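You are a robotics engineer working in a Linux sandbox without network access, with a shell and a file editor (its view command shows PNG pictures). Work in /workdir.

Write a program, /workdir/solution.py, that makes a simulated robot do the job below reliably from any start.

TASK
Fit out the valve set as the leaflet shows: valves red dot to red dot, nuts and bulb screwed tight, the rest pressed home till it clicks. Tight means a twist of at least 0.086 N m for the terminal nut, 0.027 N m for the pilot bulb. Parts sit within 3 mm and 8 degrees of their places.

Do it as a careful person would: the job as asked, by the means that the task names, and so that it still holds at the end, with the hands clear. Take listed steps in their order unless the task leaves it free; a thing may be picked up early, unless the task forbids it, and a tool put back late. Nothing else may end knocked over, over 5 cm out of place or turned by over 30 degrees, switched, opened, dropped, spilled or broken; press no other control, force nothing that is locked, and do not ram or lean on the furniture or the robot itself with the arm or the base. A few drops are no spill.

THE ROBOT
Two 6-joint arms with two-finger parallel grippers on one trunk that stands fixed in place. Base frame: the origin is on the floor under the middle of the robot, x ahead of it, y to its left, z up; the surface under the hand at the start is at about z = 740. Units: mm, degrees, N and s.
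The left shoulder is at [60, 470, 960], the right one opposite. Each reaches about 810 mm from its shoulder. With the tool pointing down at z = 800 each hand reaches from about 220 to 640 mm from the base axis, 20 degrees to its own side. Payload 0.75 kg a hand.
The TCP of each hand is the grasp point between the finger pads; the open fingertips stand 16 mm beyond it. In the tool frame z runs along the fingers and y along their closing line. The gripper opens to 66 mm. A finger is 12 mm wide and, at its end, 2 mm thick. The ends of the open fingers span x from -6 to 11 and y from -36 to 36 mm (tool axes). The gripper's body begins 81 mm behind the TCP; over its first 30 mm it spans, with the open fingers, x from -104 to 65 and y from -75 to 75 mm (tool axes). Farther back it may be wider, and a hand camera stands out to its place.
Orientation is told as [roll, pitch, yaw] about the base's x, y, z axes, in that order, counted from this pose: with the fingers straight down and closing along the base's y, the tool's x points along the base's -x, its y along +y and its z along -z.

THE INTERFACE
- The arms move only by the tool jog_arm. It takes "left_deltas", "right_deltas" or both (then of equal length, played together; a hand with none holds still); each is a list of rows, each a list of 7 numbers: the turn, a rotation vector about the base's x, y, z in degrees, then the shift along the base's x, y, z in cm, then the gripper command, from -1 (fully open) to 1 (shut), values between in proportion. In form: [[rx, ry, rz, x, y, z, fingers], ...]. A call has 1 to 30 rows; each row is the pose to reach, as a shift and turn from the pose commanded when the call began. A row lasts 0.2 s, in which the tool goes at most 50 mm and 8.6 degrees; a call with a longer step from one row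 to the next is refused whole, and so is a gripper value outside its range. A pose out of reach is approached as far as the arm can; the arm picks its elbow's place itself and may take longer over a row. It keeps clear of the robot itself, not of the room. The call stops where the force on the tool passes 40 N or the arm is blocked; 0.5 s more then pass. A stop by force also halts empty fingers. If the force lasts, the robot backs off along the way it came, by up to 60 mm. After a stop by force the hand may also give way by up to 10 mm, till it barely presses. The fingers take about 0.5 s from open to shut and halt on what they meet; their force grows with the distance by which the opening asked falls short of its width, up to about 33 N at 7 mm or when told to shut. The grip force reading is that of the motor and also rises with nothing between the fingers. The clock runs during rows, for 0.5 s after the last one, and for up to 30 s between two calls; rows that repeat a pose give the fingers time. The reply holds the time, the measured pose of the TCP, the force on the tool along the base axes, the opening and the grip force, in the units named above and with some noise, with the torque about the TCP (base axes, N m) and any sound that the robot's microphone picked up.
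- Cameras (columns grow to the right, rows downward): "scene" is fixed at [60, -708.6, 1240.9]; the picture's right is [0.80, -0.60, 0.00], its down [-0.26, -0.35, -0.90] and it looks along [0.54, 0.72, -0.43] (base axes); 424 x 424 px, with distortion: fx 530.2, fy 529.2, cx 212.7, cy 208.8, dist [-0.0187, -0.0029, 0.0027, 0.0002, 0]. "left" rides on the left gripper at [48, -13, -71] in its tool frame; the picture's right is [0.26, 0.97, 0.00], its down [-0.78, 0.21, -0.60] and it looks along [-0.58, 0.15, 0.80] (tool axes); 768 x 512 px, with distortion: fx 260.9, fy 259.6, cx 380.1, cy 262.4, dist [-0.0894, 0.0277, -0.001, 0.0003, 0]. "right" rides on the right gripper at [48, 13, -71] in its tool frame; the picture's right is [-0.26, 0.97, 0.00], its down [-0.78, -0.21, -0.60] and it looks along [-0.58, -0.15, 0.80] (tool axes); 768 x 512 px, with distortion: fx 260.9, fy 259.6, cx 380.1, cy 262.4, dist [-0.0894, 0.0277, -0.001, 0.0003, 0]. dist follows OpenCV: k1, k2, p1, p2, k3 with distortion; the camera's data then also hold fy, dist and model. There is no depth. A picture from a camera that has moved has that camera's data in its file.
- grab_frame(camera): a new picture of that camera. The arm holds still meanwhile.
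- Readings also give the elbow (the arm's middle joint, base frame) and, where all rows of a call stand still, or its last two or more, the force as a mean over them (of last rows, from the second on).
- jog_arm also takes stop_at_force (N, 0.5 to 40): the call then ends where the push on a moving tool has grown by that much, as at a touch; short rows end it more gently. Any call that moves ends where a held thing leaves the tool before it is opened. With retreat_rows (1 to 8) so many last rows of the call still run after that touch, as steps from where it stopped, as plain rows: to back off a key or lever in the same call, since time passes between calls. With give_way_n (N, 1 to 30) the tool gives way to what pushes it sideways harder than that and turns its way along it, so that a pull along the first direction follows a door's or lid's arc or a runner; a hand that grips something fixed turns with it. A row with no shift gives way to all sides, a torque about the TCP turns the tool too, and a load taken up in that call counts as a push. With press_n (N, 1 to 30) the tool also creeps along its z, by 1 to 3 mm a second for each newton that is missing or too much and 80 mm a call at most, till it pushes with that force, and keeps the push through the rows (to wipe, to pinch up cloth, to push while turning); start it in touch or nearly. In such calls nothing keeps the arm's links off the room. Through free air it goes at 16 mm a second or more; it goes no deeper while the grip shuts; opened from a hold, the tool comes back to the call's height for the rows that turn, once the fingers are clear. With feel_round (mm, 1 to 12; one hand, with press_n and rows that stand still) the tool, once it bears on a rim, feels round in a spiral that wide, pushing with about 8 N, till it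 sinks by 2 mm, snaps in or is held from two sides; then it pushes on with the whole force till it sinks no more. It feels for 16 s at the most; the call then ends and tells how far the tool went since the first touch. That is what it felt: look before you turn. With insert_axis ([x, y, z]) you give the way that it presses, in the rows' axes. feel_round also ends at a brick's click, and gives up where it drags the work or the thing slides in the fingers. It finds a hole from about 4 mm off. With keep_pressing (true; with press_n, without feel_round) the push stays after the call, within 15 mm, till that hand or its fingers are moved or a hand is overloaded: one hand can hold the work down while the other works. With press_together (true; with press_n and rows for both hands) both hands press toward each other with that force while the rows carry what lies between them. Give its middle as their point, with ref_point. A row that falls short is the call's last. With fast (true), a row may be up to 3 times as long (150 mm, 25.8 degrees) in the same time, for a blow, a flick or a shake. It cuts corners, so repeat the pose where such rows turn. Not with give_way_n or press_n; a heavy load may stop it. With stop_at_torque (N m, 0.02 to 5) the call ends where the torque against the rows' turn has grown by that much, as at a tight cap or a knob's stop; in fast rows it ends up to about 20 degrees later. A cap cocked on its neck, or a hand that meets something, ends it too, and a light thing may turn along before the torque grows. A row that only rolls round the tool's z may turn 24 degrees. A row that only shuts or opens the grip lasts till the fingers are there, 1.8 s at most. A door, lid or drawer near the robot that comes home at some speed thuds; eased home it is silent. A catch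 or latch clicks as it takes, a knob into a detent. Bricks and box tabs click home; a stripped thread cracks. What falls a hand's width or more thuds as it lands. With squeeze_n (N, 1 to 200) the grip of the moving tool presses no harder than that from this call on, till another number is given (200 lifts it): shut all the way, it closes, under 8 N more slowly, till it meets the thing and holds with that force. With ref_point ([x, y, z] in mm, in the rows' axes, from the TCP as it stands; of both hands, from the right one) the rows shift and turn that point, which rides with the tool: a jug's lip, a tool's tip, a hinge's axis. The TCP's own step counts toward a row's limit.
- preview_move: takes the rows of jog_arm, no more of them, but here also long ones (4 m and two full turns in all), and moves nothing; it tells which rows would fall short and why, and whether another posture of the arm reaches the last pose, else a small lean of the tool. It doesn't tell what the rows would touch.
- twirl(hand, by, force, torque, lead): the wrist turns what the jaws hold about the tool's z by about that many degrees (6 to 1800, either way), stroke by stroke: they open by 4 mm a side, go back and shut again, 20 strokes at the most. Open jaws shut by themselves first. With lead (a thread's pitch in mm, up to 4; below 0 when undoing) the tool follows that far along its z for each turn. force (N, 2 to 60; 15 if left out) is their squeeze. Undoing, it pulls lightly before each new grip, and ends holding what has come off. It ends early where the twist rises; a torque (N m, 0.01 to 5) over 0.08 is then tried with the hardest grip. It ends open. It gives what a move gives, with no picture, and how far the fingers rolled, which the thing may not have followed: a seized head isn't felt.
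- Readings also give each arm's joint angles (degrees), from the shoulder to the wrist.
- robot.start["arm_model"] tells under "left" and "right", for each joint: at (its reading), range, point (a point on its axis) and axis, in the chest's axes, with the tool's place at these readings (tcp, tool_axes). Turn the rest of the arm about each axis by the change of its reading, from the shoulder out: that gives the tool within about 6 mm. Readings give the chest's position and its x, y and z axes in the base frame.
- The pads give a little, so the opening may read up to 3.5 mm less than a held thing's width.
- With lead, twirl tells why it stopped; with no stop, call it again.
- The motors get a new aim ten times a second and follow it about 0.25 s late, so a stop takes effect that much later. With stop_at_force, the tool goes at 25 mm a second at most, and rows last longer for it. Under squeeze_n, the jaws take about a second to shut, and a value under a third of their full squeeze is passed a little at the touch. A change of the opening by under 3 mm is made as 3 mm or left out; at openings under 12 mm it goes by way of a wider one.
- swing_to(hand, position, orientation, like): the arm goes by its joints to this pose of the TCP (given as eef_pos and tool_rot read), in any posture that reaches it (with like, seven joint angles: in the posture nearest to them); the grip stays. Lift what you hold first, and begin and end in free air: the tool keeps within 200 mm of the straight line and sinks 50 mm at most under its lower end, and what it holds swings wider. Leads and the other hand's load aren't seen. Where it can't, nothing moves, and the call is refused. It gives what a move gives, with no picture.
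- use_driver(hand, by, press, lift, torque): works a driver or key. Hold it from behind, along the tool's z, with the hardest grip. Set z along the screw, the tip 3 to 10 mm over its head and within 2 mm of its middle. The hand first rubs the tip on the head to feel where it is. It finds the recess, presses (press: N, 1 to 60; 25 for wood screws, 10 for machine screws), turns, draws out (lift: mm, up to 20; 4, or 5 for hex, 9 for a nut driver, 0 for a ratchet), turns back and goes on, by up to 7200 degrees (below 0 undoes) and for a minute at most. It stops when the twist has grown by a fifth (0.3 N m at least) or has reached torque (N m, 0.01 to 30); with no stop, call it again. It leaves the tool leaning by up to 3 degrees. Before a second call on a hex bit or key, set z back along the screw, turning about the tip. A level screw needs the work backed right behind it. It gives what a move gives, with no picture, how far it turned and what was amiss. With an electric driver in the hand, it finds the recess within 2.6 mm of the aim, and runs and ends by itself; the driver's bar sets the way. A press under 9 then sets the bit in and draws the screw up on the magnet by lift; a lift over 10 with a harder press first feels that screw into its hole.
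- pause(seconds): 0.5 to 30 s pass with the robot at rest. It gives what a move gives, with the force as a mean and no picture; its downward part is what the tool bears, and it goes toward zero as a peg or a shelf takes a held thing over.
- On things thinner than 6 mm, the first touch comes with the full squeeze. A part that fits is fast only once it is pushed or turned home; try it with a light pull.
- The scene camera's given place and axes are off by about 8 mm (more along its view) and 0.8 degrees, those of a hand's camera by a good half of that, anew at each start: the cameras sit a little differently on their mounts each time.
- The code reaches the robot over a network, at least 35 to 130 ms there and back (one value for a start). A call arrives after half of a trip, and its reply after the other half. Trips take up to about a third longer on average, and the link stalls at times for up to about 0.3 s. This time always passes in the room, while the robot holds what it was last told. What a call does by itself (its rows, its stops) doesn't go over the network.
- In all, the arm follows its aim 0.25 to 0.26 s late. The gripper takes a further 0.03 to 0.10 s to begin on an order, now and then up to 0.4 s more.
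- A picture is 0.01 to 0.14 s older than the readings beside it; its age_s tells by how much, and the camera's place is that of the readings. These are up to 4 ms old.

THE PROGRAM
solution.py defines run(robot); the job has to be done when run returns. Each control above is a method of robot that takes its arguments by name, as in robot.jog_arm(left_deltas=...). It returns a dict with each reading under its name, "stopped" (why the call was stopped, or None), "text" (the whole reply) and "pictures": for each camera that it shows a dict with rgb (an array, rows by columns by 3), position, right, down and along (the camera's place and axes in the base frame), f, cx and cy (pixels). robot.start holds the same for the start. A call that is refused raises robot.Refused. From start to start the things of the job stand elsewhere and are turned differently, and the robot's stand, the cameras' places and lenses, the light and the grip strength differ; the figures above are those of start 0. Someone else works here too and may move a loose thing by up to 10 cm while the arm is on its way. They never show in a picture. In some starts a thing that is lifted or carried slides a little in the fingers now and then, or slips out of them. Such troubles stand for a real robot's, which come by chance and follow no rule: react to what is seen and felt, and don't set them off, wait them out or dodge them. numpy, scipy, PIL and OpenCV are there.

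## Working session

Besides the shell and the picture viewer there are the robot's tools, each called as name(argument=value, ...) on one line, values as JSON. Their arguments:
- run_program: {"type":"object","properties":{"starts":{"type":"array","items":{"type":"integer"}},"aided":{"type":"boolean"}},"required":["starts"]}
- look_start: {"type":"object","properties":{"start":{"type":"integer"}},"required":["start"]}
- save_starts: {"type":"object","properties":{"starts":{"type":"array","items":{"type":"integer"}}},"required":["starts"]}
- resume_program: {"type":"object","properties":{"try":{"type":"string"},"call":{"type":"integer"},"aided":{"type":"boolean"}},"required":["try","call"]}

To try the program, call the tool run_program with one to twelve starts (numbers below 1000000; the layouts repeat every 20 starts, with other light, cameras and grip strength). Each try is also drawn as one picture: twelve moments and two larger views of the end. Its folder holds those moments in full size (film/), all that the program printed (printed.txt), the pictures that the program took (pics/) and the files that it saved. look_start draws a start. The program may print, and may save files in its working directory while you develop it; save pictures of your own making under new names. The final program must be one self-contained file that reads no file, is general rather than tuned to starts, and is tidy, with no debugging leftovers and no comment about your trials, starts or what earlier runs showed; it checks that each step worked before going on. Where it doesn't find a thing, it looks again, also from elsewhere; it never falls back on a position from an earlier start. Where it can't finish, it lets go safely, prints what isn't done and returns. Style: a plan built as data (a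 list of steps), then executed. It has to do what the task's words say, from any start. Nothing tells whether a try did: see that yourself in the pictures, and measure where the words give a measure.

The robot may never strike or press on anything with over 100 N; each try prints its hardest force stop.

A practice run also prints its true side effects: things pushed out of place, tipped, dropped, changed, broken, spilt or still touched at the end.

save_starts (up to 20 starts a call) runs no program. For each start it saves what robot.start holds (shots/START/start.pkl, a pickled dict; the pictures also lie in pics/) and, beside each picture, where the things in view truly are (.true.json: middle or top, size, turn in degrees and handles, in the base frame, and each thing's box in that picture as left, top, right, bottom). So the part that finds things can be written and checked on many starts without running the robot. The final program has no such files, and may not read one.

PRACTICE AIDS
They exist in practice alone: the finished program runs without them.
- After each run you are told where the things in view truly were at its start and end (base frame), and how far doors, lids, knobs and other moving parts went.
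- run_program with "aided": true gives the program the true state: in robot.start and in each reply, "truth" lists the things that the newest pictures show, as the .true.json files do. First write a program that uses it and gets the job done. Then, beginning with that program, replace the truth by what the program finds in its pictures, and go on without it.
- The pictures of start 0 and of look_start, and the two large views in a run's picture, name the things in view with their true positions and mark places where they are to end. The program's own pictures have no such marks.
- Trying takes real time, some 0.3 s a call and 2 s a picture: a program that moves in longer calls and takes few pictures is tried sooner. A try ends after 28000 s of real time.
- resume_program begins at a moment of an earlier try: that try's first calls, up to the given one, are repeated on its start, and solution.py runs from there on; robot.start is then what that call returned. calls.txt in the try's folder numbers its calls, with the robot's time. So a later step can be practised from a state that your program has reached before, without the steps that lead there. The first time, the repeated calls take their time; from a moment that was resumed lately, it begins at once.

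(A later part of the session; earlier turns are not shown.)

```bash
cd /workdir; cat src/50_world* src/60_planner*
```

```text
# ----------------------------------------------------------------------------------------
# Where things truly are. One Kalman filter holds the arms' reading errors and the places
# of the case, the board and the rack; each part rides on one of these or on a hand.
# ----------------------------------------------------------------------------------------
ARM_DOUBT = np.r_[0.5, 0.5, 0.5, 1.5, 1.5, 3.5, [3.0] * 3, [1.0] * 3, [0.3] * 3, [0.3] * 3, [0.12] * 3]
LOCAL = slice(15, 21)


@dataclass(eq=False)
class Thing:
    name: str
    shape: Shape
    parent: object = None
    at: np.ndarray = field(default_factory=pose)
    kind: object = None
    home: bool = False                  # clicked in or screwed tight
    stuck: bool = False                 # in its socket, but it would not go home
    lost: bool = False                  # not where it is thought to be
    searches: int = 0
    mirages: list = field(default_factory=list)     # places where it seemed to be, but was not


def sweep(picture, camera, shape, at, radius, yaws, pitch=1.4, keep=6):
    """Slides and turns a shape over the table in a view from straight above; the likeliest (merit, pose) pairs."""
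    middle, size = at[:3, 3], norm(shape.solids[:, :3].max(0) - shape.solids[:, :3].min(0)) / 2 + 40
    count = 2 * int((radius + size + 30) / pitch)
    view = pose(camera[:3, 3], np.diag([1.0, -1.0, -1.0]))
    focus = (camera[2, 3] - middle[2]) / pitch
    centre = count / 2 - carry(inverse(view), middle)[:2] / pitch
    rays = np.dstack([(np.indices((count, count)).T - centre) / focus, np.ones((count, count))]).astype('f4')
    pixels = picture.project(rays @ (view[:3, :3].T @ camera[:3, :3]).astype('f4'))
    top = Picture(dict(rgb=picture.sample(pixels).astype('u1'), f=focus, cx=centre[0], cy=centre[1],
                       position=view[:3, 3], right=view[:3, 0], down=view[:3, 1], along=view[:3, 2]))
    maps = top.edge_maps() * picture.shows(pixels, 8)[::2, ::2]
    steps = np.arange(-radius, radius + 1, 2.2 * pitch, dtype='f4')
    found = []
    for yaw in yaws:
        turned = pose(middle, rz(yaw) @ at[:3, :3])
        outline = Outline(top, shape, inverse(view) @ turned, [], -UP, spacing=5.0)
        use = np.arange(0, outline.count, outline.count // 200 + 1)
        scale = focus / 2 / carry(outline.at, outline.points[use])[:, 2:]
        x, y = (np.clip(outline.pixels[use, k, None] / 2 + 0.25 + sign * scale * steps, 0, count // 2 - 1).astype(int)
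                for k, sign in ((0, 1), (1, -1)))
        plane = np.round(np.arctan2(*outline.normal[use].T[::-1]) / np.pi * 8).astype(int) % 8
        merit = np.zeros((len(steps), len(steps)), 'f4')
        for k, weight in enumerate(outline.weight[use] / outline.weight[use].sum()):
            merit += weight * maps[plane[k]][y[k]][:, x[k]]
        peaks = np.argwhere(merit == cv2.dilate(merit, np.ones((5, 5), 'u1')))
        for row, column in peaks[np.argsort(-merit[tuple(peaks.T)])[:keep]]:
            found.append((merit[row, column], shifted(turned, (steps[column], steps[row], 0))))
    return sorted(found, key=lambda pair: -pair[0])[:keep]


class World:
    def __init__(self, robot, stands, parts):
        self.stands, self.parts, self.sounds = stands, parts, []
        self.arms = {side: Arm(robot, side, self.sounds) for side in ('left', 'right')}
        self.slots, self.last_look, doubts = {}, {}, []
        for owner in [*self.arms.values(), *stands.values()]:
            doubt = ARM_DOUBT if isinstance(owner, Arm) else [100, 100, 0.5, 30]
            self.slots[owner] = np.arange(len(doubts), len(doubts) + len(doubt))
            doubts += list(doubt)
        self.state, self.variance = np.zeros(len(doubts)), np.diag(np.square(doubts))
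        self.mount_fits = {arm: [] for arm in self.arms.values()}

    def clicked(self):
        return any('snap' in sound or 'click' in sound for sound in self.sounds)

    def tool(self, arm, q=None, state=None):
        """The tool's true pose at the joint readings q."""
        errors = (self.state if state is None else state)[self.slots[arm]]
        q = arm.joints if q is None else q
        return twisted(shifted(arm.forward(q + errors[:6]), errors[6:9]), errors[9:15] + errors[LOCAL])

    def joints(self, arm, tool, near=None):
        """The joint readings at which the tool truly has this pose."""
        errors = self.state[self.slots[arm]]
        plain = shifted(tool, -errors[6:9]) @ inverse(twisted(pose(), errors[9:15] + errors[LOCAL]))
        return arm.solve(plain, arm.joints if near is None else near) - errors[:6]

    def camera(self, arm, state=None):
        return self.tool(arm, state=state) @ arm.mount

    def pose(self, thing, state=None):
        if isinstance(thing, Arm):
            return self.tool(thing, state=state)
        if thing in self.slots:
            x, y, z, yaw = (self.state if state is None else state)[self.slots[thing]]
            return pose(thing.at[:3, 3] + (x, y, z), rz(yaw) @ thing.at[:3, :3])
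        return thing.at if thing.parent is None else self.pose(thing.parent, state) @ thing.at

    def attach(self, part, parent, at=None):
        """Lets a part, at that pose in the base frame, ride on another parent."""
        at = self.pose(part) if at is None else at
        part.parent, part.at = parent, at if parent is None else inverse(self.pose(parent)) @ at

    def laden(self, stand, without=None):
        riders = [(part.shape, part.at) for part in self.parts.values() if part.parent is stand and part is not without]
        return Shape.joined([(stand.shape, pose())] + riders)

    def others(self, arm, *left_out):
        """All that may hide or lie behind something, in the frame of the arm's camera."""
        into = inverse(self.camera(arm))
        things = [*self.stands.values(), *self.parts.values()]
        return [(jaws_shape(round(arm.width, 1)), inverse(arm.mount))] + [
            (thing.shape, into @ self.pose(thing)) for thing in things
            if thing not in left_out and thing.parent not in left_out]

    def look(self, arm):
        """A new picture; the part of the arm's error that goes with its posture fades as it moves."""
        picture, local = arm.take_picture(), self.slots[arm][LOCAL]
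        kept = 0.93 * np.exp(-norm(arm.joints - self.last_look.get(arm, arm.joints)) / 30)
        self.state[local] *= kept
        self.variance[local] *= kept
        self.variance[:, local] *= kept
        self.variance[local, local] += (1 - kept ** 2) * ARM_DOUBT[LOCAL] ** 2
        self.last_look[arm] = arm.joints
        return picture

    def calibrate(self, arm, picture):
        """Finds from the fingers' edges how the camera sits on its mount; tells whether it is sure."""
        prior, jaws, up = inverse(arm.told_mount), jaws_shape(round(arm.width, 1)), picture.told[2, :3]
        spread = adjoint(arm.told_mount) @ np.diag([3.5, 3.5, 6, 0.4, 0.4, 0.4])
        fits = self.mount_fits[arm]
        sure = any(fit.support > 0.7 for fit in fits)
        start = inverse(arm.mount) if sure else locate(picture, jaws, prior, spread, [], up, 2500, len(fits)).at
        fit = refine(picture, jaws, start, prior, spread, [], up)
        fits.append(Fit(fit.at, fit.information, fit.support, fit.count, fit.score))
        best = max(fits, key=lambda f: f.support)
        use = [f for f in fits if f.support > best.support - 0.15 and norm(twist_between(best.at, f.at)) < 2]
        weights = [f.information + np.linalg.inv(spread @ spread.T) for f in use]
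        pull = sum(weight @ twist_between(best.at, f.at) for weight, f in zip(weights, use))
        arm.mount = inverse(twisted(best.at, np.linalg.solve(sum(weights), pull)))
        return best.support > 0.7

    def _expect(self, arm, stand, state):
        """The stand's pose in the camera, and how its twist depends on the state."""
        seen = lambda s: inverse(self.camera(arm, s)) @ self.pose(stand, s)
        at, slope = seen(state), np.zeros((6, len(state)))
        for k in np.r_[self.slots[arm], self.slots[stand]]:
            slope[:, k] = twist_between(at, seen(state + 0.01 * (np.arange(len(state)) == k))) * 100
        return at, slope

    def _learn(self, arm, stand, fit):
        state, noise = self.state, fit.noise()
        for _ in range(3):
            at, slope = self._expect(arm, stand, state)
            gain = self.variance @ slope.T @ np.linalg.inv(slope @ self.variance @ slope.T + noise)
            step = self.state + gain @ (twist_between(at, fit.at) + slope @ (state - self.state)) - state
            state = state + step
            if abs(step).max() < 0.5:
                break
        self.state, self.variance = state, self.variance - gain @ slope @ self.variance
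        self.variance = (self.variance + self.variance.T) / 2

    def track(self, arm, picture, stand, without=None):
        """Fits a stand near where it is thought to be and learns from it; False if it is in view but not there."""
        at, slope = self._expect(arm, stand, self.state)
        shape, others = self.laden(stand, without), self.others(arm, stand)
        if without is not None and without.parent is stand:
            others.append((without.shape, at @ without.at))
        slots, best, variances = self.slots[stand], None, []
        for creep in (0.12, 0.6, 4.0):
            variances.append(self.variance.copy())
            variances[-1][slots, slots] += (creep * np.array([1, 1, 0, 0.35])) ** 2
        for variance in variances[::2]:
            spread = np.linalg.cholesky(2 * slope @ variance @ slope.T + np.diag([0.5] * 3 + [0.25] * 3) ** 2)
            fit = locate(picture, shape, at, spread, others, self.camera(arm)[2, :3])
            note('track', picture, stand.name, fit, twist_between(at, fit.at))
            if fit.count < 60:
                return True
            if best is None or fit.support > best.support + 0.06:
                best = fit
            if best.support > 0.46:
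                break
        if best.support < 0.28:
            return False
        miss = twist_between(at, best.at)
        for self.variance in variances:
            if miss @ np.linalg.solve(slope @ self.variance @ slope.T + best.noise(), miss) < 25:
                break
            note('creep')
        self._learn(arm, stand, best)
        return True

    def find(self, arm, picture, stand, radius, yaws):
        """Searches a picture widely for a stand, forgetting where it was; tells whether it was found."""
        camera, shape = self.camera(arm), self.laden(stand)
        others, fits = self.others(arm, *self.stands.values()), []
        for _, at in sweep(picture, camera, shape, self.pose(stand), radius, yaws):
            at = inverse(camera) @ at
            spread = np.diag([3.5, 3.5, 0, 1.8, 1.8, 2.2])
            spread[:3, 2] = 9 * unit(inverse(at)[:3, 3])
            fit = locate(picture, shape, at, spread, others, camera[2, :3])
            fits.append(refine(picture, shape, fit.at, fit.at, spread, others, camera[2, :3]))
            if fits[-1].support > 0.55:
                break
        fit = max(fits, key=lambda f: f.support * (f.count >= 80))
        note('find', picture, stand.name, fit, [round(f.support, 2) for f in fits])
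        if fit.support < 0.4 or fit.count < 80:
            return False
        at, slots = camera @ fit.at, self.slots[stand]
        stand.at = pose((*at[:2, 3], TABLE), rz(heading(at[:, 0])))
        slots = slots[[0, 1, 3]]
        self.state[slots], self.variance[slots], self.variance[:, slots] = 0, 0, 0
        self.variance[slots, slots] = 50 ** 2
        self._learn(arm, stand, fit)
        return True
# ----------------------------------------------------------------------------------------
# Choosing grasps and ways. Most sockets lie beyond the reach of an upright tool, so the
# hand takes each part at the lean that it will need when it sets the part down.
# ----------------------------------------------------------------------------------------
STRAIGHT_WRIST = np.array([0, 0, 0, 0, 70, 0])
PAD, TIP = 3.0, 16.5                    # tool x of the pads' middle, tool z of the fingertips
ANY_TURN = tuple(range(0, 360, 15))


@dataclass(eq=False)
class Kind:
    """How a sort of part is held and fitted; heights count from the part's underside."""
    width: float                        # between the jaws
    tips: float                         # height of the fingertips
    bite: float                         # from the fingertips up to the gripped point
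    top: float                          # height of its top
    entry: float                        # height over its seat at which it first meets the case
    caught: float                       # height over its seat below which it is surely on or in its socket
    turns: tuple = ANY_TURN             # turns that leave the part looking the same
    closing: tuple = (0,)               # the jaws' closing line, as turns from the part's y
    room: float = 14.0                  # how much wider than the part the jaws open
    rolls: bool = False                 # whether it is round about the closing line
    stands: bool = True                 # whether it can be stood on the table
    sunk: float = 0.0                   # how deep it sits in its store
    squeeze: float = 200.0              # N; this much is no limit
    strokes: tuple = (0,)               # degrees by which it may be screwed on with one grip, the best first
    turning: float = 0.0                # degrees within which it should come down its thread
    twist: float = 0.0                  # N m at which it is tight
    last_squeeze: float = 200.0         # N, for tightening it
    rests: tuple = ((0, 0, 0),)         # how it may come to lie, as rotation vectors
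    dot: tuple = ()                     # the place of its red dot


@dataclass
class Grasp:
    cost: float
    arm: Arm
    pick: np.ndarray                    # the tool's pose in the frame of the part as it lies
    place: np.ndarray                   # the tool's pose in the frame of the seat
    stroke: float = 0.0


def hold(kind, heading_, lean):
    """The tool's pose in a part's frame; a positive lean lowers the camera's side."""
    height = kind.top / 2 if kind.rolls else kind.tips + kind.bite * np.cos(lean * RAD) + 5 * abs(np.sin(lean * RAD))
    return pose((0, 0, height), rz(heading_) @ ry(-lean) @ DOWN) @ pose((-PAD, 0, kind.bite - TIP))


@functools.lru_cache(maxsize=32)
def hand_points(sign, width):
    """Points all over the gripper, in the tool's frame."""
    points, along = [], np.linspace(0, 1, 16)[:, None] ** 1.4
    for side in (-1, 1):
        inner, back = finger_corners(side, width)
        ridges = np.array([a + along * (b - a) for a, b in (inner[[0, 4]], inner[[1, 2]], back[[1, 2]], back[[0, 4]])])
        points += [*ridges, *(ridges + np.roll(ridges, 1, 0)) / 2]
        points.append(list(itertools.product((16, 27), side * (width / 2 + np.array([8, 17, 27])), (-41, -50, -60))))
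    for x, y, z in (((-30, -15, 0, 14, 28), np.linspace(-75, 75, 11), (-74, -100)),
                    ((44, 55, 66), -13 * sign + np.array([-11, 0, 11]), (-68, -80, -94)),
                    ((-104, -80, -55), (-26, 0, 26), (-92, -118, -145)),
                    ((-35, 0, 35), (-35, 0, 35), (-125, -150, -175, -200))):
        points.append(list(itertools.product(x, y, z)))
    return np.concatenate(points)


class Planner:
    def __init__(self, world):
        self.world = world

    def obstacles(self, *left_out):
        things = [*self.world.stands.values(), *self.world.parts.values()]
        return Shape.joined([(thing.shape, self.world.pose(thing)) for thing in things
                             if thing not in left_out and not isinstance(thing.parent, Arm)], edges=False)

    @staticmethod
    def clearance(obstacles, points):
        return min([points[:, 2].min() - TABLE] + [obstacles.distance(points[k:k + 150], 12.0)
                                                   for k in range(0, len(points), 150)])

    def strain(self, arm, tool):
        """How awkward a pose is for an arm; infinite where it cannot work there."""
        if arm.stretch(tool) > 610:
            return np.inf
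        q = self.world.joints(arm, tool, STRAIGHT_WRIST)
        stretch = arm.stretch(arm.forward(q))
        if stretch > 594 or abs(q[4]) < 9 or (q < JOINT_RANGE[0]).any() or (q > JOINT_RANGE[1] - 2).any():
            return np.inf
        return (max(0, stretch - 556) / 15) ** 2 + (max(0, 30 - abs(q[4])) / 11) ** 2 + (q[3] / 110) ** 2 + (q[5] / 130) ** 2

    def crowding(self, arm, tool, width, obstacles, rises=(0, 14, 32)):
        points = carry(tool, hand_points(arm.sign, round(width)))
        gap = min(self.clearance(obstacles, points + rise * UP) for rise in rises)
        return np.inf if gap < 1.0 else (max(0, 6 - gap) / 2.2) ** 2

    def best_hold(self, arm, kind, at, holds, obstacles, bound, stroke=0.0):
        """The least (cost, hold) below bound among some holds on a part at this pose, where a stroke begins."""
        best, turned = (bound, None), [at @ pose(axes=rz(a)) for a in sorted({stroke / 2, 0, -stroke / 2})]
        strains = [max(self.strain(arm, a @ h) for a in turned) + extra for extra, h in holds]
        for k in np.argsort(strains):
            if strains[k] >= best[0]:
                break
            cost = strains[k] + max(self.crowding(arm, a @ holds[k][1], kind.width + kind.room, obstacles) for a in turned)
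            if cost < best[0]:
                best = (cost, pose(axes=rz(stroke / 2)) @ holds[k][1])
        return best

    def grasp(self, part, source, seat, bound=60.0, kind=None):
        """The easiest way for one hand to bring a part from source to seat, or None."""
        kind, obstacles, best = kind or part.kind, self.obstacles(part), Grasp(bound, None, None, None)
        price = lambda lean: (lean / 22) ** 2 + (0.6 if lean < 0 else 0)
        families = sorted(((price(lean) + 2 * k, stroke, [(0, hold(kind, closing + yaw, lean)) for yaw in kind.turns])
                           for lean in range(-64, 65, 4) for closing in kind.closing
                           for k, stroke in enumerate(kind.strokes)), key=lambda family: family[0])
        if kind.rolls:
            families = [(0, 0, [(cost / 2, h) for cost, _, holds in families for _, h in holds])]
        for (cost, stroke, holds), arm in itertools.product(families, self.world.arms.values()):
            if cost >= best.cost:
                break
            if max(norm(at[:3, 3] - arm.shoulder) for at in (source, seat)) > 830:
                continue
            placing, place = self.best_hold(arm, kind, seat, holds, obstacles, best.cost - cost, stroke)
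            if place is not None:
                picking, pick = self.best_hold(arm, kind, source, holds, obstacles, best.cost - cost - placing)
                if pick is not None:
                    best = Grasp(cost + placing + picking, arm, pick, place, stroke)
        return best if best.arm else None

    def fingertips_on(self, part, seat):
        """How a hand best stands on a seated part: (arm, opening, tool in the seat's frame, touching point)."""
        kind = replace(part.kind, width=0.4 * part.kind.width, room=0, tips=part.kind.top, bite=0, rolls=False)
        grasp = self.grasp(part, seat, seat, kind=kind)
        if grasp is None:
            raise Trouble(f'the top of the {part.name} is out of reach')
        point = np.array([PAD + np.clip(-35 * grasp.place[2, 0], -4.9, 4.9), 0, TIP])
        return grasp.arm, kind.width, pose(kind.top * UP, grasp.place[:3, :3]) @ pose(-point), point

    def by_way_of_table(self, part, source, seat, bound=60.0):
        """A free spot on the table from which another grasp gets the part to its seat: (grasp, spot) or None."""
        obstacles, case = self.obstacles(part), self.world.pose(self.world.stands['case'])
        spots = [np.array([x, case[1, 3] + y, TABLE]) for y in (0, -50, 50) for x in (case[0, 3] - 175, 290)]
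        ring = np.array([(55 * np.cos(a), 55 * np.sin(a), 10) for a in np.arange(24) * np.pi / 12] + [(0, 0, 10)])
        best = None
        for spot in [spot for spot in spots if obstacles.distance(spot + ring) > 5][:3]:
            for yaw in (0,) if part.kind.turns == ANY_TURN else (0, 45, -45):
                rest = pose(spot, rz(yaw) @ seat[:3, :3])
                onward = self.grasp(part, rest, seat, bound=bound)
                first = onward and self.grasp(part, source, rest, bound=bound - onward.cost)
                if first:
                    bound, best = first.cost + onward.cost - 0.5, (first, rest)
            if best:
                return best

    def within_reach(self, arm, tool, pivot):
        """The pose, leant about a point of the tool toward the shoulder by as much as it takes to reach it."""
        point = carry(tool, pivot)
        for _ in range(8):
            if arm.stretch(arm.forward(self.world.joints(arm, tool))) < 598:
                return tool
            tool = pose(point, turn(unit(np.cross(arm.shoulder - point, tool[:3, 2])))) @ pose(-point) @ tool
        raise BadGrip('the place is out of reach with this grip')

    def raised(self, arm, tool, rise, near):
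        """The joints for a pose lifted by rise, drawn in toward the shoulder if need be."""
        tool = shifted(tool, rise * UP)
        inward = unit((arm.shoulder - tool[:3, 3]) * [1, 1, 0])
        for _ in range(40):
            q = self.world.joints(arm, tool, near)
            if arm.stretch(arm.forward(q)) < 601:
                break
            tool = shifted(tool, 2 * inward)
        return q

    def way(self, arm, q):
        """How far to rise here, and how far above the goal to arrive, for a clear swing between."""
        obstacles, here, there = self.obstacles(), self.world.tool(arm), self.world.tool(arm, q)
        points = hand_points(arm.sign, round(arm.width))[::2]
        if arm.held:
            points = np.r_[points, carry(arm.held.at, arm.held.shape.edges[::5, :3])]
        for level in min(here[2, 3], there[2, 3]) + np.arange(0, 281, 35):
            rises = [max(0, level - tool[2, 3]) for tool in (here, there)]
            a, b = self.raised(arm, here, rises[0], arm.joints), self.raised(arm, there, rises[1], q)
            steps = np.linspace(0, 1, 3 + int(abs(b - a).max() / 2.5))
            if all(self.clearance(obstacles, carry(self.world.tool(arm, a + (b - a) * s), points)) > 11 for s in steps):
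                break
        return rises
```

```bash
cd /workdir; cat src/70_hands* src/75_seeker* src/90_plan*
```

```text
# ----------------------------------------------------------------------------------------
# Moving and looking
# ----------------------------------------------------------------------------------------
FINGERTIPS = np.array([PAD, 0, TIP])
# How a held part may have moved: along and about the tool's axes, and straight down. Still, slid, or knocked.
HOLD_DOUBTS = ((0.7, 0.4, 0.6, 1, 3, 1, 0.3), (0.9, 0.4, 0.9, 1.2, 8, 1.2, 4), (2.5, 0.5, 2.5, 2, 20, 2, 6))
DEPTH_DOUBT = 2.5                       # of a distance that is judged by a part's size in the picture


def leaning(place, heading_, lean):
    return pose(place, rz(heading_) @ ry(-lean) @ DOWN)


def above(at, height):
    return shifted(at, height * UP)


def level_spread(at, doubts):
    """Doubts along and about the base's axes, as twists of a thing at that pose."""
    return adjoint(pose(axes=at[:3, :3].T)) @ np.diag(doubts)


class Hands:
    def __init__(self, world):
        self.world, self.planner, self.case = world, Planner(world), world.stands['case']
        self.arm = world.arms['right']      # the arm at work
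        self.depth_error = 0.0              # by how much the held part looks farther than it is

    def glide(self, arm, tool, step=14.0):
        """A straight move to a true pose."""
        start = self.world.tool(arm)
        twist, path = twist_between(start, tool), [arm.joints]
        count = int(max(norm(twist[:3]) / step, norm(twist[3:]) / 5)) + 1
        for k in range(1, count + 1):
            path.append(self.planner.raised(arm, twisted(start, twist * k / count), 0, path[-1]))
        stopped = arm.trace(path[1:])
        note('glide', 'err', (self.world.tool(arm) - tool)[:3, 3], 'rot', turn_of(self.world.tool(arm)[:3, :3] @ tool[:3, :3].T), 'q', arm.joints, 'e', arm.joints - arm.aim)
        if stopped:
            raise Trouble(f'the {arm.side} arm was {stopped}')

    def rise(self, arm, height):
        self.glide(arm, above(self.world.tool(arm), height), step=20.0)

    def settle(self, arm, tool, point, tolerance=1.0):
        """Brings a point of the tool to where it is at that pose; returns by how much it is off."""
        for _ in range(2):
            self.glide(arm, tool)
            miss = carry(self.world.tool(arm), point) - carry(tool, point)
            if norm(miss[:2]) < tolerance and abs(miss[2]) < 2 * tolerance:
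                break
        return miss

    def swivel(self, arm, axis, grip, angle, **options):
        """Turns the tool about the z of the pose axis; grip is its pose there at the angle 0."""
        path, start = [arm.joints], heading((inverse(axis) @ self.world.tool(arm) @ inverse(grip))[:, 0])
        for a in np.linspace(start, angle, int(abs(angle - start) / 7) + 2):
            path.append(self.world.joints(arm, axis @ pose(axes=rz(a)) @ grip, path[-1]))
        stopped = arm.trace(path[1:], **options)
        if stopped:
            raise Trouble(f'the {arm.side} arm was {stopped}')

    def travel(self, arm, tool):
        """Goes to a pose by a clear way."""
        q = self.planner.raised(arm, tool, 0, STRAIGHT_WRIST)
        here, there = self.planner.way(arm, q)
        if here > 1:
            self.rise(arm, here)
        stopped = arm.swing(self.planner.raised(arm, tool, there, q))
        if stopped:
            raise Trouble(f'the {arm.side} arm was {stopped}')
        if there > 1:
            self.glide(arm, tool)

    def stand_by(self, arm):
        home = leaning((330, 330 * arm.sign, 990), 0, 0)
        if norm((self.world.tool(arm) - home)[:3, 3]) > 60:
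            self.travel(arm, home)

    def use(self, arm):
        """Puts an arm to work, with the other one out of its way."""
        for other in self.world.arms.values():
            if other is not arm:
                self.stand_by(other)
        self.arm = arm

    def find_stand(self, arm, stand):
        """Searches for a stand from above, from several sides if need be."""
        middle = self.world.pose(stand)[:3, 3]
        for back, aside, height in ((110, 0, 1000), (150, 70, 1000), (90, -70, 1020), (170, 0, 950)):
            place = min(middle[0] - back, 440), middle[1] + aside + 50 * arm.sign * (stand is self.case), height
            self.travel(arm, leaning(place, 0, 8))
            picture = self.world.look(arm)
            if not arm.held:
                self.world.calibrate(arm, picture)
            if self.world.find(arm, picture, stand, 130, np.arange(-42, 43, 3.5)):
                return
        raise Trouble(f'the {stand.name} was not found')

    def survey(self, first_looks, close_looks):
        """Finds the stands, and learns how the cameras sit and how the arms' readings err."""
        world = self.world
        for side, name in first_looks:
            self.arm = world.arms[side]
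            self.find_stand(self.arm, world.stands[name])
        for rounds in range(3):
            sure = {}
            for side, names, place, heading_, lean in close_looks:
                arm = world.arms[side]
                self.use(arm)
                self.travel(arm, leaning(carry(world.pose(world.stands[names[0]]), place), heading_ + 20 * rounds, lean))
                picture = world.look(arm)
                sure[side] = world.calibrate(arm, picture)
                for name in names:
                    world.track(arm, picture, world.stands[name])
            if all(sure.values()):
                return

    def look(self, arm, stand, without=None):
        """A new picture, in which the stand has to be where it was."""
        picture = self.world.look(arm)
        if not self.world.track(arm, picture, stand, without):
            self.find_stand(arm, stand)
            raise Trouble(f'the {stand.name} had to be found again')
        return picture

    def fit_part(self, arm, picture, part, at, spreads):
        """Fits a part round a pose, within ever wider spreads until it fits well; returns (support, pose)."""
        camera, best = self.world.camera(arm), None
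        prior, others = inverse(camera) @ at, self.world.others(arm, part)
        for spread in spreads:
            fit = locate(picture, part.shape, prior, spread, others, camera[2, :3])
            note('part', picture, part.name, fit, 'score', fit.score, twist_between(prior, fit.at))
            if best is None or fit.support > best.support + 0.08:
                best = fit
            if best.support > 0.5:
                break
        return best.support, camera @ best.at

    def look_at_held(self, arm, stand):
        """Looks how the held part sits in the fingers, in which it may have slid or turned."""
        part, picture = arm.held, self.look(arm, stand)
        at, into = self.world.pose(part), adjoint(inverse(part.at) @ pose(FINGERTIPS - 2 * UP))
        ray = unit(carry(at, part.kind.top / 2 * UP) - self.world.camera(arm)[:3, 3])
        down, deep = (np.r_[at[:3, :3].T @ way, 0, 0, 0] for way in (UP, ray))
        spreads = [np.c_[into @ np.diag(doubts[:6]), doubts[6] * down, DEPTH_DOUBT * deep] for doubts in HOLD_DOUBTS]
        expected = shifted(at, self.depth_error * ray)
        support, seen = self.fit_part(arm, picture, part, expected, spreads)
        if support < 0.18:
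            raise BadGrip(f'the {part.name} is not seen well in the fingers')
        twist = twist_between(expected, seen)
        spread = min(spreads, key=lambda s: twist @ np.linalg.solve(s @ s.T, twist) + np.linalg.slogdet(s @ s.T)[1])
        self.depth_error += DEPTH_DOUBT * np.linalg.lstsq(spread, twist, rcond=None)[0][-1]
        note('held', [s is spread for s in spreads].index(True), 'depth', self.depth_error, 'change', np.linalg.solve(into, twist_between(at, shifted(seen, -self.depth_error * ray))))
        self.world.attach(part, arm, shifted(seen, -self.depth_error * ray))
# ----------------------------------------------------------------------------------------
# Keeping track of the loose parts, which may be moved by someone or slip out of the fingers
# ----------------------------------------------------------------------------------------
SIGHT_DOUBTS = ((1.5, 1.5, 0.3, 0.3, 0.3, 2), (6, 6, 0.5, 0.5, 0.5, 8), (4, 4, 3, 8, 8, 10))
LEVELS = TABLE + np.array([0, 8, 18.8, PANEL, PANEL + 13])      # heights of what a part can lie on
# Where the hand looks from, counted from the place to be searched: back, aside, the tool's height, its heading.
VIEWPOINTS = ((70, 0, 915, 0), (120, 70, 930, -30), (120, -70, 930, 30), (190, 0, 950, 0), (10, 0, 950, 0))


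def resting(shape, place, axes):
    """The pose of a shape with these axes whose middle is over that place and whose lowest point is at its height."""
    points = shape.edges[:, :3] @ axes.T
    return pose(place - np.r_[(points.min(0) + points.max(0))[:2] / 2, points[:, 2].min()], axes)


class Seeker(Hands):
    def turn_to_dot(self, arm, picture, part, at):
        """The pose, turned about its own z so that the part's red dot lies where the picture is reddest."""
        turned = [at @ pose(axes=rz(angle)) for angle in range(0, 360, 4)]
        into = inverse(self.world.camera(arm))
        colours = picture.sample(picture.project(np.array([[carry(into @ t, part.kind.dot) for t in turned]])))[0]
        red = (colours[:, 0] - colours[:, 1:].max(1)) / (colours[:, 0] + 60)
        red = np.convolve(np.r_[red[-2:], red, red[:2]], np.ones(5) / 5, 'valid')
        note('dot', red[0], red.max(), red.argmax() * 4, np.median(red))
        return turned[red.argmax()] if red.max() > red[0] + 0.1 else at

    def sight(self, arm, part):
        """Looks exactly where a part that is to be picked up stands; returns the picture."""
        at = before = self.world.pose(part)
        picture = self.look(arm, part.parent or self.case, without=part)
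        spreads = [level_spread(at, doubts) for doubts in SIGHT_DOUBTS[:3 if part.searches or part.parent is self.case else 2]]
        support, at = self.fit_part(arm, picture, part, at, spreads)
        if support < 0.17:
            part.mirages.append(carry(before, part.kind.top / 2 * UP))
            raise Trouble(f'the {part.name} is not where it was')
        if part.kind.dot:
            at = self.fit_part(arm, picture, part, self.turn_to_dot(arm, picture, part, at), spreads[:1])[1]
        self.world.attach(part, part.parent, at)
        if norm((at - before)[:3, 3]) > 12 or abs(twist_between(before, at)[5]) > 15 and part.kind.turns != ANY_TURN:
            raise Trouble(f'the {part.name} does not stand as it did')
        return picture

    def check_neighbours(self, arm, picture, part):
        """A part near by that has left its place may now be in the fingers' way."""
        world, camera = self.world, self.world.camera(arm)
        for other in world.parts.values():
            if other is part or other.lost or other.parent is self.case:
                continue
            if norm((world.pose(other) - world.pose(part))[:2, 3]) < 140:
                at, spread = inverse(camera) @ world.pose(other), level_spread(world.pose(other), SIGHT_DOUBTS[0])
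                fit = refine(picture, other.shape, at, at, spread, world.others(arm, other), camera[2, :3])
                if fit.count >= 40 and fit.support < 0.15:
                    other.lost = True
                    raise Trouble(f'the {other.name} is not where it was')

    def sweep_for(self, arm, picture, part, middle, reach):
        """Poses round a place at which the picture has edges like the part's, standing or lying on something."""
        camera, obstacles = self.world.camera(arm), self.planner.obstacles(part)
        case, eye, found = inverse(self.world.pose(self.case)), camera[:3, 3], []
        for dx, dy, tilt in itertools.product(reach, reach, part.kind.rests):
            tile = middle[:2] + (dx, dy)
            beside_case = float(max(abs(carry(case, (*tile, 0))[:2]) - (150, 95)))
            yaws = (0,) if len(part.kind.turns) > 2 or part.kind.dot else range(0, 360 // len(part.kind.turns), 12)
            for level in [TABLE + 5] * (beside_case > -45) + [TABLE + PANEL] * (beside_case < 45):
                at = resting(part.shape, np.r_[tile, level], turn(tilt))
                if picture.shows(picture.project(carry(inverse(camera), at[:3, 3])), -40):
                    found += sweep(picture, camera, part.shape, at, 48, range(0, 360, 12) if any(tilt) else yaws, 0.6, 3)
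        for _, at in sorted(found, key=lambda pair: -pair[0])[:24]:
            points = carry(at, np.r_[part.shape.edges[::4, :3], part.shape.solids[:, :3]])
            centre, lowest = points.mean(0), points[:, 2].min()
            for level in LEVELS[abs(LEVELS - lowest) < 20]:
                shift = (eye - centre) * (level - lowest) / (eye - centre)[2]
                if obstacles.distance(points + shift) > -2.5 and (
                        level == TABLE or obstacles.distance(points + shift - 3 * UP) < -0.5):
                    yield shifted(at, shift)

    def best_match(self, arm, picture, part, poses):
        """The pose near one of these at which the part fits the picture best, or None."""
        camera, others, best = self.world.camera(arm), self.world.others(arm, part), (0.0, None)
        for at in poses:
            fit = locate(picture, part.shape, inverse(camera) @ at, level_spread(at, (3, 3, 1, 2, 2, 7)), others, camera[2, :3])
            middle = carry(camera @ fit.at, part.kind.top / 2 * UP)
            note('match', part.name, fit, 'score', fit.score, middle, 'tilt', angle_between(at[:3, 2], UP))
            score = fit.score * 0.6 ** sum(norm(middle - place) < 8 for place in part.mirages)
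            if fit.support > 0.33 and fit.count >= 20 and score > best[0]:
                best = score, camera @ fit.at, fit
        note('best', picture, *best[2:])
        return best[1]

    def seek(self, part, likely):
        """Looks for a part at the likely poses and then all around, from several sides; tells whether it was found."""
        world, last = self.world, self.world.pose(part)[:3, 3]
        arm = min(world.arms.values(), key=lambda a: norm(last - a.shoulder) - 60 * (a is self.arm))
        self.use(arm)
        part.searches += 1
        for count, (back, aside, height, heading_) in enumerate(VIEWPOINTS):
            self.travel(arm, leaning((np.clip(last[0] - back, 260, 520), last[1] + aside, height), heading_, 0))
            picture = self.look(arm, self.case, without=part)
            for stand in world.stands.values():
                if stand is not self.case and not world.track(arm, picture, stand, part):
                    note('stand not seen', stand)
            at = None if part.mirages else self.best_match(arm, picture, part, likely)
            if at is None:
                reach = (-90, 0, 90) if count < 3 else (-180, -90, 0, 90, 180)
                at = self.best_match(arm, picture, part, [*likely, *self.sweep_for(arm, picture, part, last, reach)])
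            if at is not None:
                at = self.turn_to_dot(arm, picture, part, at) if part.kind.dot else at
                points = carry(at, part.shape.edges[::4, :3])
                under = [s for s in world.stands.values() if s.shape.distance(carry(inverse(world.pose(s)), points)) < 3]
                world.attach(part, under[0] if under else None, at)
                note('FOUND', part, part.parent, at[:3, 3], 'tilt', angle_between(at[:3, 2], UP), 'moved', norm(at[:3, 3] - last))
                part.lost = False
                return True
        return False
# ----------------------------------------------------------------------------------------
# The job
# ----------------------------------------------------------------------------------------
UPRIGHT, LYING = (0, 0, 0), (0, 90, 0)
RESISTOR = Kind(width=42.2, tips=2, bite=3.5, top=12, entry=6, caught=7.5, turns=(0, 180), closing=(90,), room=10,
                rolls=True, stands=False, sunk=2)
BULB = Kind(width=16, tips=16.5, bite=5, top=31.5, entry=9.8, caught=6.5, room=10, squeeze=12, strokes=(90, 70, 50),
            turning=1200, twist=0.027, last_squeeze=16, stands=False, sunk=9.5, rests=(UPRIGHT, LYING))
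STRAP = Kind(width=12.1, tips=0.5, bite=6, top=9.1, entry=10.5, caught=3.5, turns=(0, 180))
NUT = Kind(width=18.7, tips=4.5, bite=4, top=11.25, entry=9.7, caught=7, room=10, squeeze=24, strokes=(70, 55, 40),
           turning=3200, twist=0.086, rests=(UPRIGHT, LYING))
KNOB = Kind(width=20.8, tips=3.5, bite=4.5, top=17.2, entry=12, caught=8.5, rests=(UPRIGHT, LYING))
WHEEL = Kind(width=28.3, tips=7, bite=4, top=19.5, entry=13, caught=8.5)
CONDENSER = Kind(width=16.2, tips=22, bite=8, top=44.9, entry=12, caught=9, turns=(0, 180), closing=(90,),
                 stands=False, sunk=11.5, rests=(UPRIGHT, LYING))
COIL = Kind(width=14.5, tips=56, bite=8, top=77, entry=12, caught=9.3, turns=(0, 180), closing=(90,),
            stands=False, sunk=11, rests=(UPRIGHT, LYING))
VALVE = Kind(width=39.5, tips=55, bite=8, top=84, entry=12, caught=9.5, turns=(0,), closing=ANY_TURN, room=12,
             sunk=11, rests=(UPRIGHT, (0, 84.5, 0)), dot=(0, -10.47, 83.6))


@dataclass
class Step:
    name: str
    kind: Kind
    shape: Shape
    stand: str                          # what the part lies on at first
    store: tuple                        # its place there
    seat: tuple                         # its place on the case, the height counted from the panel
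    actions: tuple                      # names of the Fitter's actions

    @property
    def place(self):
        return pose(np.add(self.seat, (0, 0, PANEL)))


PRESS, SCREW, LAY = (('fetch', 'insert', last, 'confirm') for last in ('press', 'screw', 'lay'))
PLAN = [
    Step('resistor', RESISTOR, resistor_shape(), 'board', (-25.9, 30.9, 7.8), (26, 2, 4), PRESS),
    Step('pilot bulb', BULB, bulb_shape(), 'board', (34, -19, 8), (124, 2, 2.9), SCREW),
    Step('copper strap', STRAP, strap_shape(), 'board', (-26, -19, 16), (103, -60, 11.6), LAY),
    Step('left nut', NUT, nut_shape(), 'board', (-30, -100, 8), (80, -60, 13.1), SCREW),
    Step('right nut', NUT, nut_shape(), 'board', (30, -100, 8), (126, -60, 13.1), SCREW),
    Step('left knob', KNOB, knob_shape(), 'board', (-30, -59, 8), (-4, -60, 1.9), PRESS),
    Step('right knob', KNOB, knob_shape(), 'board', (30, -59, 8), (34, -60, 1.9), PRESS),
    Step('left wheel', WHEEL, wheel_shape(), 'board', (-30, 95, 8), (-115, -58, 1.9), PRESS),
    Step('right wheel', WHEEL, wheel_shape(), 'board', (30, 95, 8), (-57, -58, 1.9), PRESS),
    Step('condenser', CONDENSER, condenser_shape(), 'board', (32.1, 31, 10), (78, 2, 1), PRESS),
    Step('green coil', COIL, coil_shape(GREEN), 'rack', (-33.15, -75, 8), (-74, 2, 1), PRESS),
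    Step('yellow coil', COIL, coil_shape(YELLOW), 'rack', (-33.15, 0, 8), (-28, 2, 1), PRESS),
    Step('red coil', COIL, coil_shape(CRIMSON), 'rack', (-33.15, 75, 8), (-120, 2, 1), PRESS),
    Step('third valve', VALVE, valve_shape(MIRROR), 'rack', (25, -96, 8), (36, 60.3, 1), PRESS),
    Step('second valve', VALVE, valve_shape(MIRROR), 'rack', (25, -32, 8), (-36, 60.3, 1), PRESS),
    Step('blue valve', VALVE, valve_shape(BLUE), 'rack', (25, 32, 8), (108, 60.3, 1), PRESS),
    Step('first valve', VALVE, valve_shape(MIRROR), 'rack', (25, 96, 8), (-108, 60.3, 1), PRESS),
]

# Each stand: its shape and about where to begin looking for it.
STANDS = {'rack': (rack_shape(), (520, 250)), 'board': (board_shape(), (520, -280)), 'case': (case_shape(), (520, -10))}
FIRST_LOOKS = [('left', 'rack'), ('right', 'board'), ('right', 'case')]
# The hand, the stands it sees, and its place over the first of them, its heading and its lean.
CLOSE_LOOKS = [('right', ('case', 'board'), (60, -70, 170), 30, 20),
               ('right', ('board', 'case'), (0, -30, 150), 0, 0),
               ('left', ('case', 'rack'), (-60, -70, 170), -30, 20),
               ('left', ('rack', 'case'), (0, -70, 190), 0, 0)]


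def furnish(robot):
    stands = {name: Thing(name, shape, at=pose((*place, TABLE), rz(-90))) for name, (shape, place) in STANDS.items()}
    parts = {step.name: Thing(step.name, step.shape, stands[step.stand], pose(step.store), step.kind) for step in PLAN}
    return World(robot, stands, parts)


def run(robot):
    fitter, undone = Fitter(furnish(robot), PLAN), list(PLAN)
    try:
        fitter.survey(FIRST_LOOKS, CLOSE_LOOKS)
        while undone:
            note('=====', undone[0].name, fitter)
            fitter.carry_out(undone[0])
            undone.pop(0)
    except Trouble as trouble:
        print(f'Stopped: {trouble}.')
    fitter.withdraw()
    print('Not done: ' + ', '.join(step.name for step in undone) + '.' if undone else 'All parts are fitted.')
```

```bash
cd /workdir; cat src/80_fitter*
```

```text
# ----------------------------------------------------------------------------------------
# The actions that a step of the plan is made of. Each one checks its own result and does
# only what is still wanting, so that a step can be begun again after a trouble.
# ----------------------------------------------------------------------------------------
ATTEMPTS, TOUCHES = 7, 15
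GRIP_PUSHES, TOP_PUSHES = (10, 14, 18, 22, 26, 30), (12, 18, 24, 28, 32, 35, 37, 37, 39, 39, 42, 45)     # N


class Probing:
    """Where a hole may be, counted from where it is seen, after the touches that have missed it."""

    def __init__(self):
        self.places = np.indices((21, 21)).reshape(2, -1).T / 2 - 5
        self.chance = self.bell((0, 0), 0.9) + 0.04 * self.bell((0, 0), 2.2)

    def bell(self, middle, width):
        return np.exp(-0.5 * ((self.places - middle) ** 2).sum(1) / width ** 2)

    def missed(self, place):
        self.chance *= 1 - 0.8 * self.bell(place, 0.85)

    def best(self):
        return np.r_[max(self.places, key=lambda place: self.chance @ self.bell(place, 0.9)), 0]


class Fitter(Seeker):
    grasp = None                        # by which the held part was taken
    source = None                       # where it was taken from: its parent and its pose on that

    def __init__(self, world, plan):
        super().__init__(world)
        self.plan = plan

    def seat(self, step):
        return self.world.pose(self.case) @ step.place

    def offset(self, step):
        """By how much the middle of the step's part is off its place."""
        part = self.world.parts[step.name]
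        at, middle = inverse(self.seat(step)) @ self.world.pose(part), part.kind.top / 2 * UP
        note('STATE', at[:3, 3], 'tilt', at[:2, 2] / RAD, 'yaw', heading(at[:, 0]))
        return carry(at, middle) - middle

    def seated(self, step):
        """Whether the part stands free on or in its socket."""
        part, off = self.world.parts[step.name], self.offset(step)
        return (part.parent is self.case and norm(off[:2]) < 3.5 and off[2] < part.kind.caught + 1.5
                and angle_between(self.world.pose(part)[:3, 2], UP) < 12)

    def pick(self, part, grasp):
        world, arm, kind = self.world, grasp.arm, part.kind
        goal = lambda: world.pose(part) @ grasp.pick
        tallest = max(world.pose(p)[2, 3] + p.kind.top for p in world.parts.values() if p.parent is part.parent)
        self.use(arm)
        arm.open(kind.width + kind.room)
        self.travel(arm, above(goal(), max(26, tallest + 12 - carry(goal(), FINGERTIPS)[2])))
        self.check_neighbours(arm, self.sight(arm, part), part)
        self.glide(arm, above(goal(), 16))
        self.sight(arm, part)
        if self.settle(arm, goal(), FINGERTIPS)[2] > 4.5:
            raise Trouble(f'the fingers did not get down beside the {part.name}')
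        arm.open(0, squeeze_n=kind.squeeze)
        note('closed', arm.width)
        if not -4.5 < arm.width - kind.width < 1.5:
            part.mirages.append(carry(world.pose(part), kind.top / 2 * UP))
            raise Trouble(f'the fingers did not close on the {part.name}')
        self.grasp, self.source, self.depth_error = grasp, (part.parent, part.at), 0.0
        world.attach(part, arm)
        part.at = shifted(part.at, (0, -carry(part.at, kind.top / 2 * UP)[1], 0)) @ grasp.pick @ inverse(grasp.place)
        arm.held = part
        self.rise(arm, 28)
        world.sounds.clear()
        self.look_at_held(arm, self.source[0] or self.case)

    def lower(self, arm, stand, place, entry, caught):
        """Lowers the held part to a pose on a stand or the table, feeling for the hole; tells whether it went in."""
        world, part, probing, drift, rim = self.world, arm.held, Probing(), np.zeros(3), entry + 1
        there = lambda: world.pose(stand) @ place if stand else place
        goal = lambda shift: self.planner.within_reach(arm, shifted(there(), shift) @ inverse(part.at), part.at[:3, 3])
        self.travel(arm, above(there(), entry + 28) @ inverse(part.at))
        self.look_at_held(arm, stand or self.case)
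        for count in range(TOUCHES):
            probe = probing.best()
            self.glide(arm, goal(probe + (entry + 9) * UP - drift))
            if count % 3 == 0:
                self.look_at_held(arm, stand or self.case)
            landing = probe
            for aimed in (*np.arange(entry + 5.5, 0.5, -3.5), -1.5):
                self.glide(arm, goal(probe + aimed * UP - drift))
                foot = (world.pose(part) - there())[:3, 3]
                note('FOOT', aimed, foot, 'probe', probe[:2], 'drift', drift)
                if aimed > entry:
                    landing = foot
                    drift = np.clip(drift + 0.6 * (foot - probe - aimed * UP) * [1, 1, 0], -3, 3)
                elif foot[2] > aimed + 2.6:
                    break
            if foot[2] < caught + rim - entry - 1 and norm(foot[:2]) < 6:
                return True
            note('missed', foot)
            probing.missed((landing + foot)[:2] / 2)
            rim += 0.5 * np.clip(foot[2] - rim, 0, 3)
        return False

    def let_go(self, arm, parent, at):
        part, arm.held = arm.held, None
        self.world.attach(part, parent, at)
        arm.relax()
        arm.open(part.kind.width + part.kind.room)

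    def set_down(self, arm, stand, place):
        """Sets the held part down on the table or back where it came from."""
        part, depth = arm.held, arm.held.kind.sunk if stand else 0
        went_in = self.lower(arm, stand, place, depth + 1, max(3.5, depth - 4))
        at = self.world.pose(stand) @ place if stand else place
        self.let_go(arm, stand, shifted(at, (self.world.pose(part) - at)[:3, 3] * [1, 1, 0]))
        part.lost = not went_in
        self.rise(arm, 35)

    def put_back(self, arm):
        parent, at = self.source
        self.set_down(arm, parent, at @ self.grasp.pick @ inverse(self.grasp.place))

    def find(self, step):
        part = self.world.parts[step.name]
        return self.seek(part, [self.world.pose(part), self.seat(step),
                                self.world.pose(self.world.stands[step.stand]) @ pose(step.store)])

    def fetch(self, step):
        """Takes the part up so that it can be fitted, standing it on the table once if that is easier."""
        part, planner = self.world.parts[step.name], self.planner
        if part.lost and not self.find(step):
            raise Trouble(f'the {part.name} was not found')
        if self.arm.held or self.seated(step) and not part.stuck:
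            return
        part.home = part.stuck = False
        grasp = planner.grasp(part, self.world.pose(part), self.seat(step))
        if part.kind.stands and (grasp is None or grasp.cost > 8 and part.parent):
            detour = planner.by_way_of_table(part, self.world.pose(part), self.seat(step), grasp.cost - 3 if grasp else 60)
            if detour:
                note('via table', detour[0].arm.side, detour[0].cost)
                self.pick(part, detour[0])
                self.set_down(detour[0].arm, None, detour[1])
                grasp = planner.grasp(part, self.world.pose(part), self.seat(step))
        if grasp is None:
            raise Trouble(f'the {part.name} is out of reach')
        note('grasp', grasp.arm.side, grasp.cost, -np.arcsin(grasp.place[2, 0]) / RAD, grasp.stroke)
        self.pick(part, grasp)

    def insert(self, step):
        """Lowers the part into its socket or onto its post, as far as it goes freely."""
        if self.arm.held and not self.lower(self.arm, self.case, step.place, step.kind.entry, step.kind.caught):
            raise BadGrip(f'the {step.name} does not go in')

    def lay(self, step):
        if self.arm.held:
            self.let_go(self.arm, self.case, self.seat(step))
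            self.rise(self.arm, 30)

    def push(self, arm, tool, point, forces):
        """Pushes down until it clicks or that point of the tool sinks past its place; steers a tipping part back."""
        steer = np.zeros(3)
        for force in forces:
            off = carry(self.world.tool(arm), point) - carry(tool, point)
            note('push', force, off[2], off[:2], 'steer', steer[:2], arm.force)
            if self.world.clicked() or off[2] < -4:
                break
            steer = steer - 0.5 * (off - np.clip(off, -0.7, 0.7)) * [1, 1, 0]
            steer *= 4 / max(4, norm(steer))
            if arm.bear_down(self.world.joints(arm, above(tool, off[2] - 0.5)), point, steer - force * UP):
                break
        note('pushed', carry(self.world.tool(arm), point) - carry(tool, point))
        arm.relax()

    def press(self, step):
        """Presses the part home till it clicks: in the grip, or else with the fingertips from above."""
        part, arm, kind = self.world.parts[step.name], self.arm, step.kind
        if arm.held:
            tool = self.planner.within_reach(arm, self.seat(step) @ inverse(part.at), part.at[:3, 3])
            self.push(arm, tool, carry(part.at, (kind.tips + kind.bite) * UP), GRIP_PUSHES)
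            if not self.world.clicked():
                self.look_at_held(arm, self.case)
                if self.offset(step)[2] > kind.caught:
                    raise Trouble(f'the {part.name} is not in its socket')
            self.let_go(arm, self.case, self.seat(step) if self.world.clicked() else self.world.pose(part))
            self.rise(arm, 30)
        if not self.world.clicked():
            self.press_from_above(step)
        part.home, part.stuck = self.world.clicked(), not self.world.clicked()
        if part.stuck:
            raise Trouble(f'the {part.name} does not click home')

    def press_from_above(self, step):
        part = self.world.parts[step.name]
        arm, opening, tool, point = self.planner.fingertips_on(part, self.seat(step))
        self.use(arm)
        self.travel(arm, above(self.seat(step) @ tool, 28))
        arm.open(opening)
        at = self.seen_seated(step, (0.7, 0.7, 1.5, 2.5, 2.5, 2))
        self.world.attach(part, self.case, self.seat(step) @ at)
        tool, top = self.seat(step) @ tool, part.kind.top * UP
        landing = shifted(tool, (carry(self.world.pose(part), top) - carry(self.seat(step), top)) * [1, 1, 0])
        note('landing', (landing - tool)[:2, 3], twist_between(pose(), at))
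        self.settle(arm, above(landing, part.kind.caught + 3), point)
        for height in np.arange(part.kind.caught - 1, -2, -3):
            self.glide(arm, above(landing, height))
            if (carry(self.world.tool(arm), point) - carry(tool, point))[2] > height + 2:
                break
        self.push(arm, tool, point, TOP_PUSHES)
        self.rise(arm, 30)

    def seen_seated(self, step, doubts):
        """Where the part is seen to sit, in the frame of its seat."""
        part = self.world.parts[step.name]
        picture = self.look(self.arm, self.case, without=part)
        support, at = self.fit_part(self.arm, picture, part, self.world.pose(part), [np.diag(doubts)])
        at = inverse(self.seat(step)) @ at
        if support < 0.2 or norm(at[:2, 3]) > 4:
            raise Trouble(f'the {part.name} is not seen in its place')
        return at

    def confirm(self, step):
        at = self.seen_seated(step, (0.7, 0.7, 1.5, 1, 1, 1.5))
        note('SEATED', twist_between(pose(), at))

    def stroke(self, step, squeeze):
        """Turns the part clockwise with that squeeze, or the bare fingers with none; returns the twist at the end."""
        arm, grasp, kind = self.arm, self.grasp, step.kind
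        if squeeze:
            arm.open(0, squeeze_n=squeeze)
            if arm.width < kind.width - 5:
                raise Trouble(f'the fingers did not close on the {step.name}')
        self.swivel(arm, self.seat(step), grasp.place, -grasp.stroke, push=1.5, rest=0)
        twist = arm.twist_about(self.seat(step)[:3, 3] + (arm.told - self.world.tool(arm))[:3, 3])
        note('stroke', squeeze, 'twist', twist, 'tz', arm.torque[2], 'w', arm.width)
        if squeeze:
            arm.open(kind.width + kind.room)
        self.swivel(arm, self.seat(step), grasp.place, 0)
        return twist

    def reach_round(self, step):
        """Brings the open fingers round a part that stands on its thread."""
        part, seat = self.world.parts[step.name], self.seat(step)
        if self.arm.held:
            self.swivel(self.arm, above(seat, self.offset(step)[2]), inverse(part.at), -self.grasp.stroke, push=4)
            self.let_go(self.arm, self.case, above(seat, self.offset(step)[2]))
            self.swivel(self.arm, seat, self.grasp.place, 0)
            return
        self.grasp = self.planner.grasp(part, seat, seat)
        if self.grasp is None:
            raise Trouble(f'the {part.name} is out of reach')
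        self.use(self.grasp.arm)
        self.arm.open(part.kind.width + part.kind.room)
        self.travel(self.arm, above(seat @ self.grasp.place, 30))
        self.look(self.arm, self.case, without=part)
        self.settle(self.arm, self.seat(step) @ self.grasp.place, FINGERTIPS)

    def screw(self, step):
        """Screws the part down stroke by stroke, until the twist has stayed over the tight mark three times."""
        part, kind = self.world.parts[step.name], step.kind
        if part.home:
            return
        self.reach_round(step)
        idle, twists = np.mean([self.stroke(step, 0) for _ in range(3)]), []
        for count in range(int(kind.turning / self.grasp.stroke) + 8):
            if count % 2 == 0 or twists:
                height = self.seen_seated(step, (0.5, 0.5, 2, 1.5, 1.5, 1.5))[2, 3]
                self.world.attach(part, self.case, above(self.seat(step), height))
                note('HEIGHT', count, height, 'idle', idle)
            firm = height < 1.5 and (twists or count % 3 == 0)
            twist = self.stroke(step, kind.last_squeeze if firm else kind.squeeze) - idle
            twists = twists + [twist * bool(firm)] if twist > 0.045 and height < 1.5 else []
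            part.home = len(twists) >= 3 and min(twists[-3:]) > 0 and np.mean(twists[-3:]) > kind.twist + 0.01
            if part.home:
                note('tight', count, np.array(twists))
                break
        self.rise(self.arm, 30)
        if not part.home:
            raise Trouble(f'the {part.name} does not come tight')

    def get_clear(self):
        """Lets go of what the hand grips without carrying it, and lifts the hand."""
        arm = self.arm
        arm.relax()
        for part in self.world.parts.values():
            if part.parent is arm and part is not arm.held:
                at = self.world.pose(part)
                self.world.attach(part, None, above(at, TABLE - at[2, 3]))
        if not arm.held and arm.fingers == 1:
            arm.open(arm.width + 10)
        if self.world.tool(arm)[2, 3] < 930:
            self.rise(arm, 35)

    def recover(self, step, trouble):
        """Clears the hand after a trouble, and has the parts looked for whose places are in doubt."""
        self.get_clear()
        if self.arm.held and isinstance(trouble, BadGrip):
            self.put_back(self.arm)
        if not self.arm.held:
            self.world.parts[step.name].lost = not self.world.parts[step.name].stuck
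            for other in self.plan:
                part = self.world.parts[other.name]
                if other is not step and part.lost and part.searches == 0:
                    self.find(other)

    def carry_out(self, step):
        trouble = None
        self.world.sounds.clear()
        for _ in range(ATTEMPTS):
            try:
                if trouble:
                    self.recover(step, trouble)
                for action in step.actions:
                    getattr(self, action)(step)
                return
            except Trouble as new:
                trouble = new
                print(f'{step.name}: {trouble}')
                note('TROUBLE', trouble)
        raise trouble

    def withdraw(self):
        """Puts down what is still held, and takes both hands away from the work."""
        for _ in range(3):
            try:
                self.get_clear()
                if self.arm.held:
                    self.put_back(self.arm)
                for arm in self.world.arms.values():
                    self.stand_by(arm)
                return
            except Trouble as trouble:
                print(f'withdrawing: {trouble}')
```

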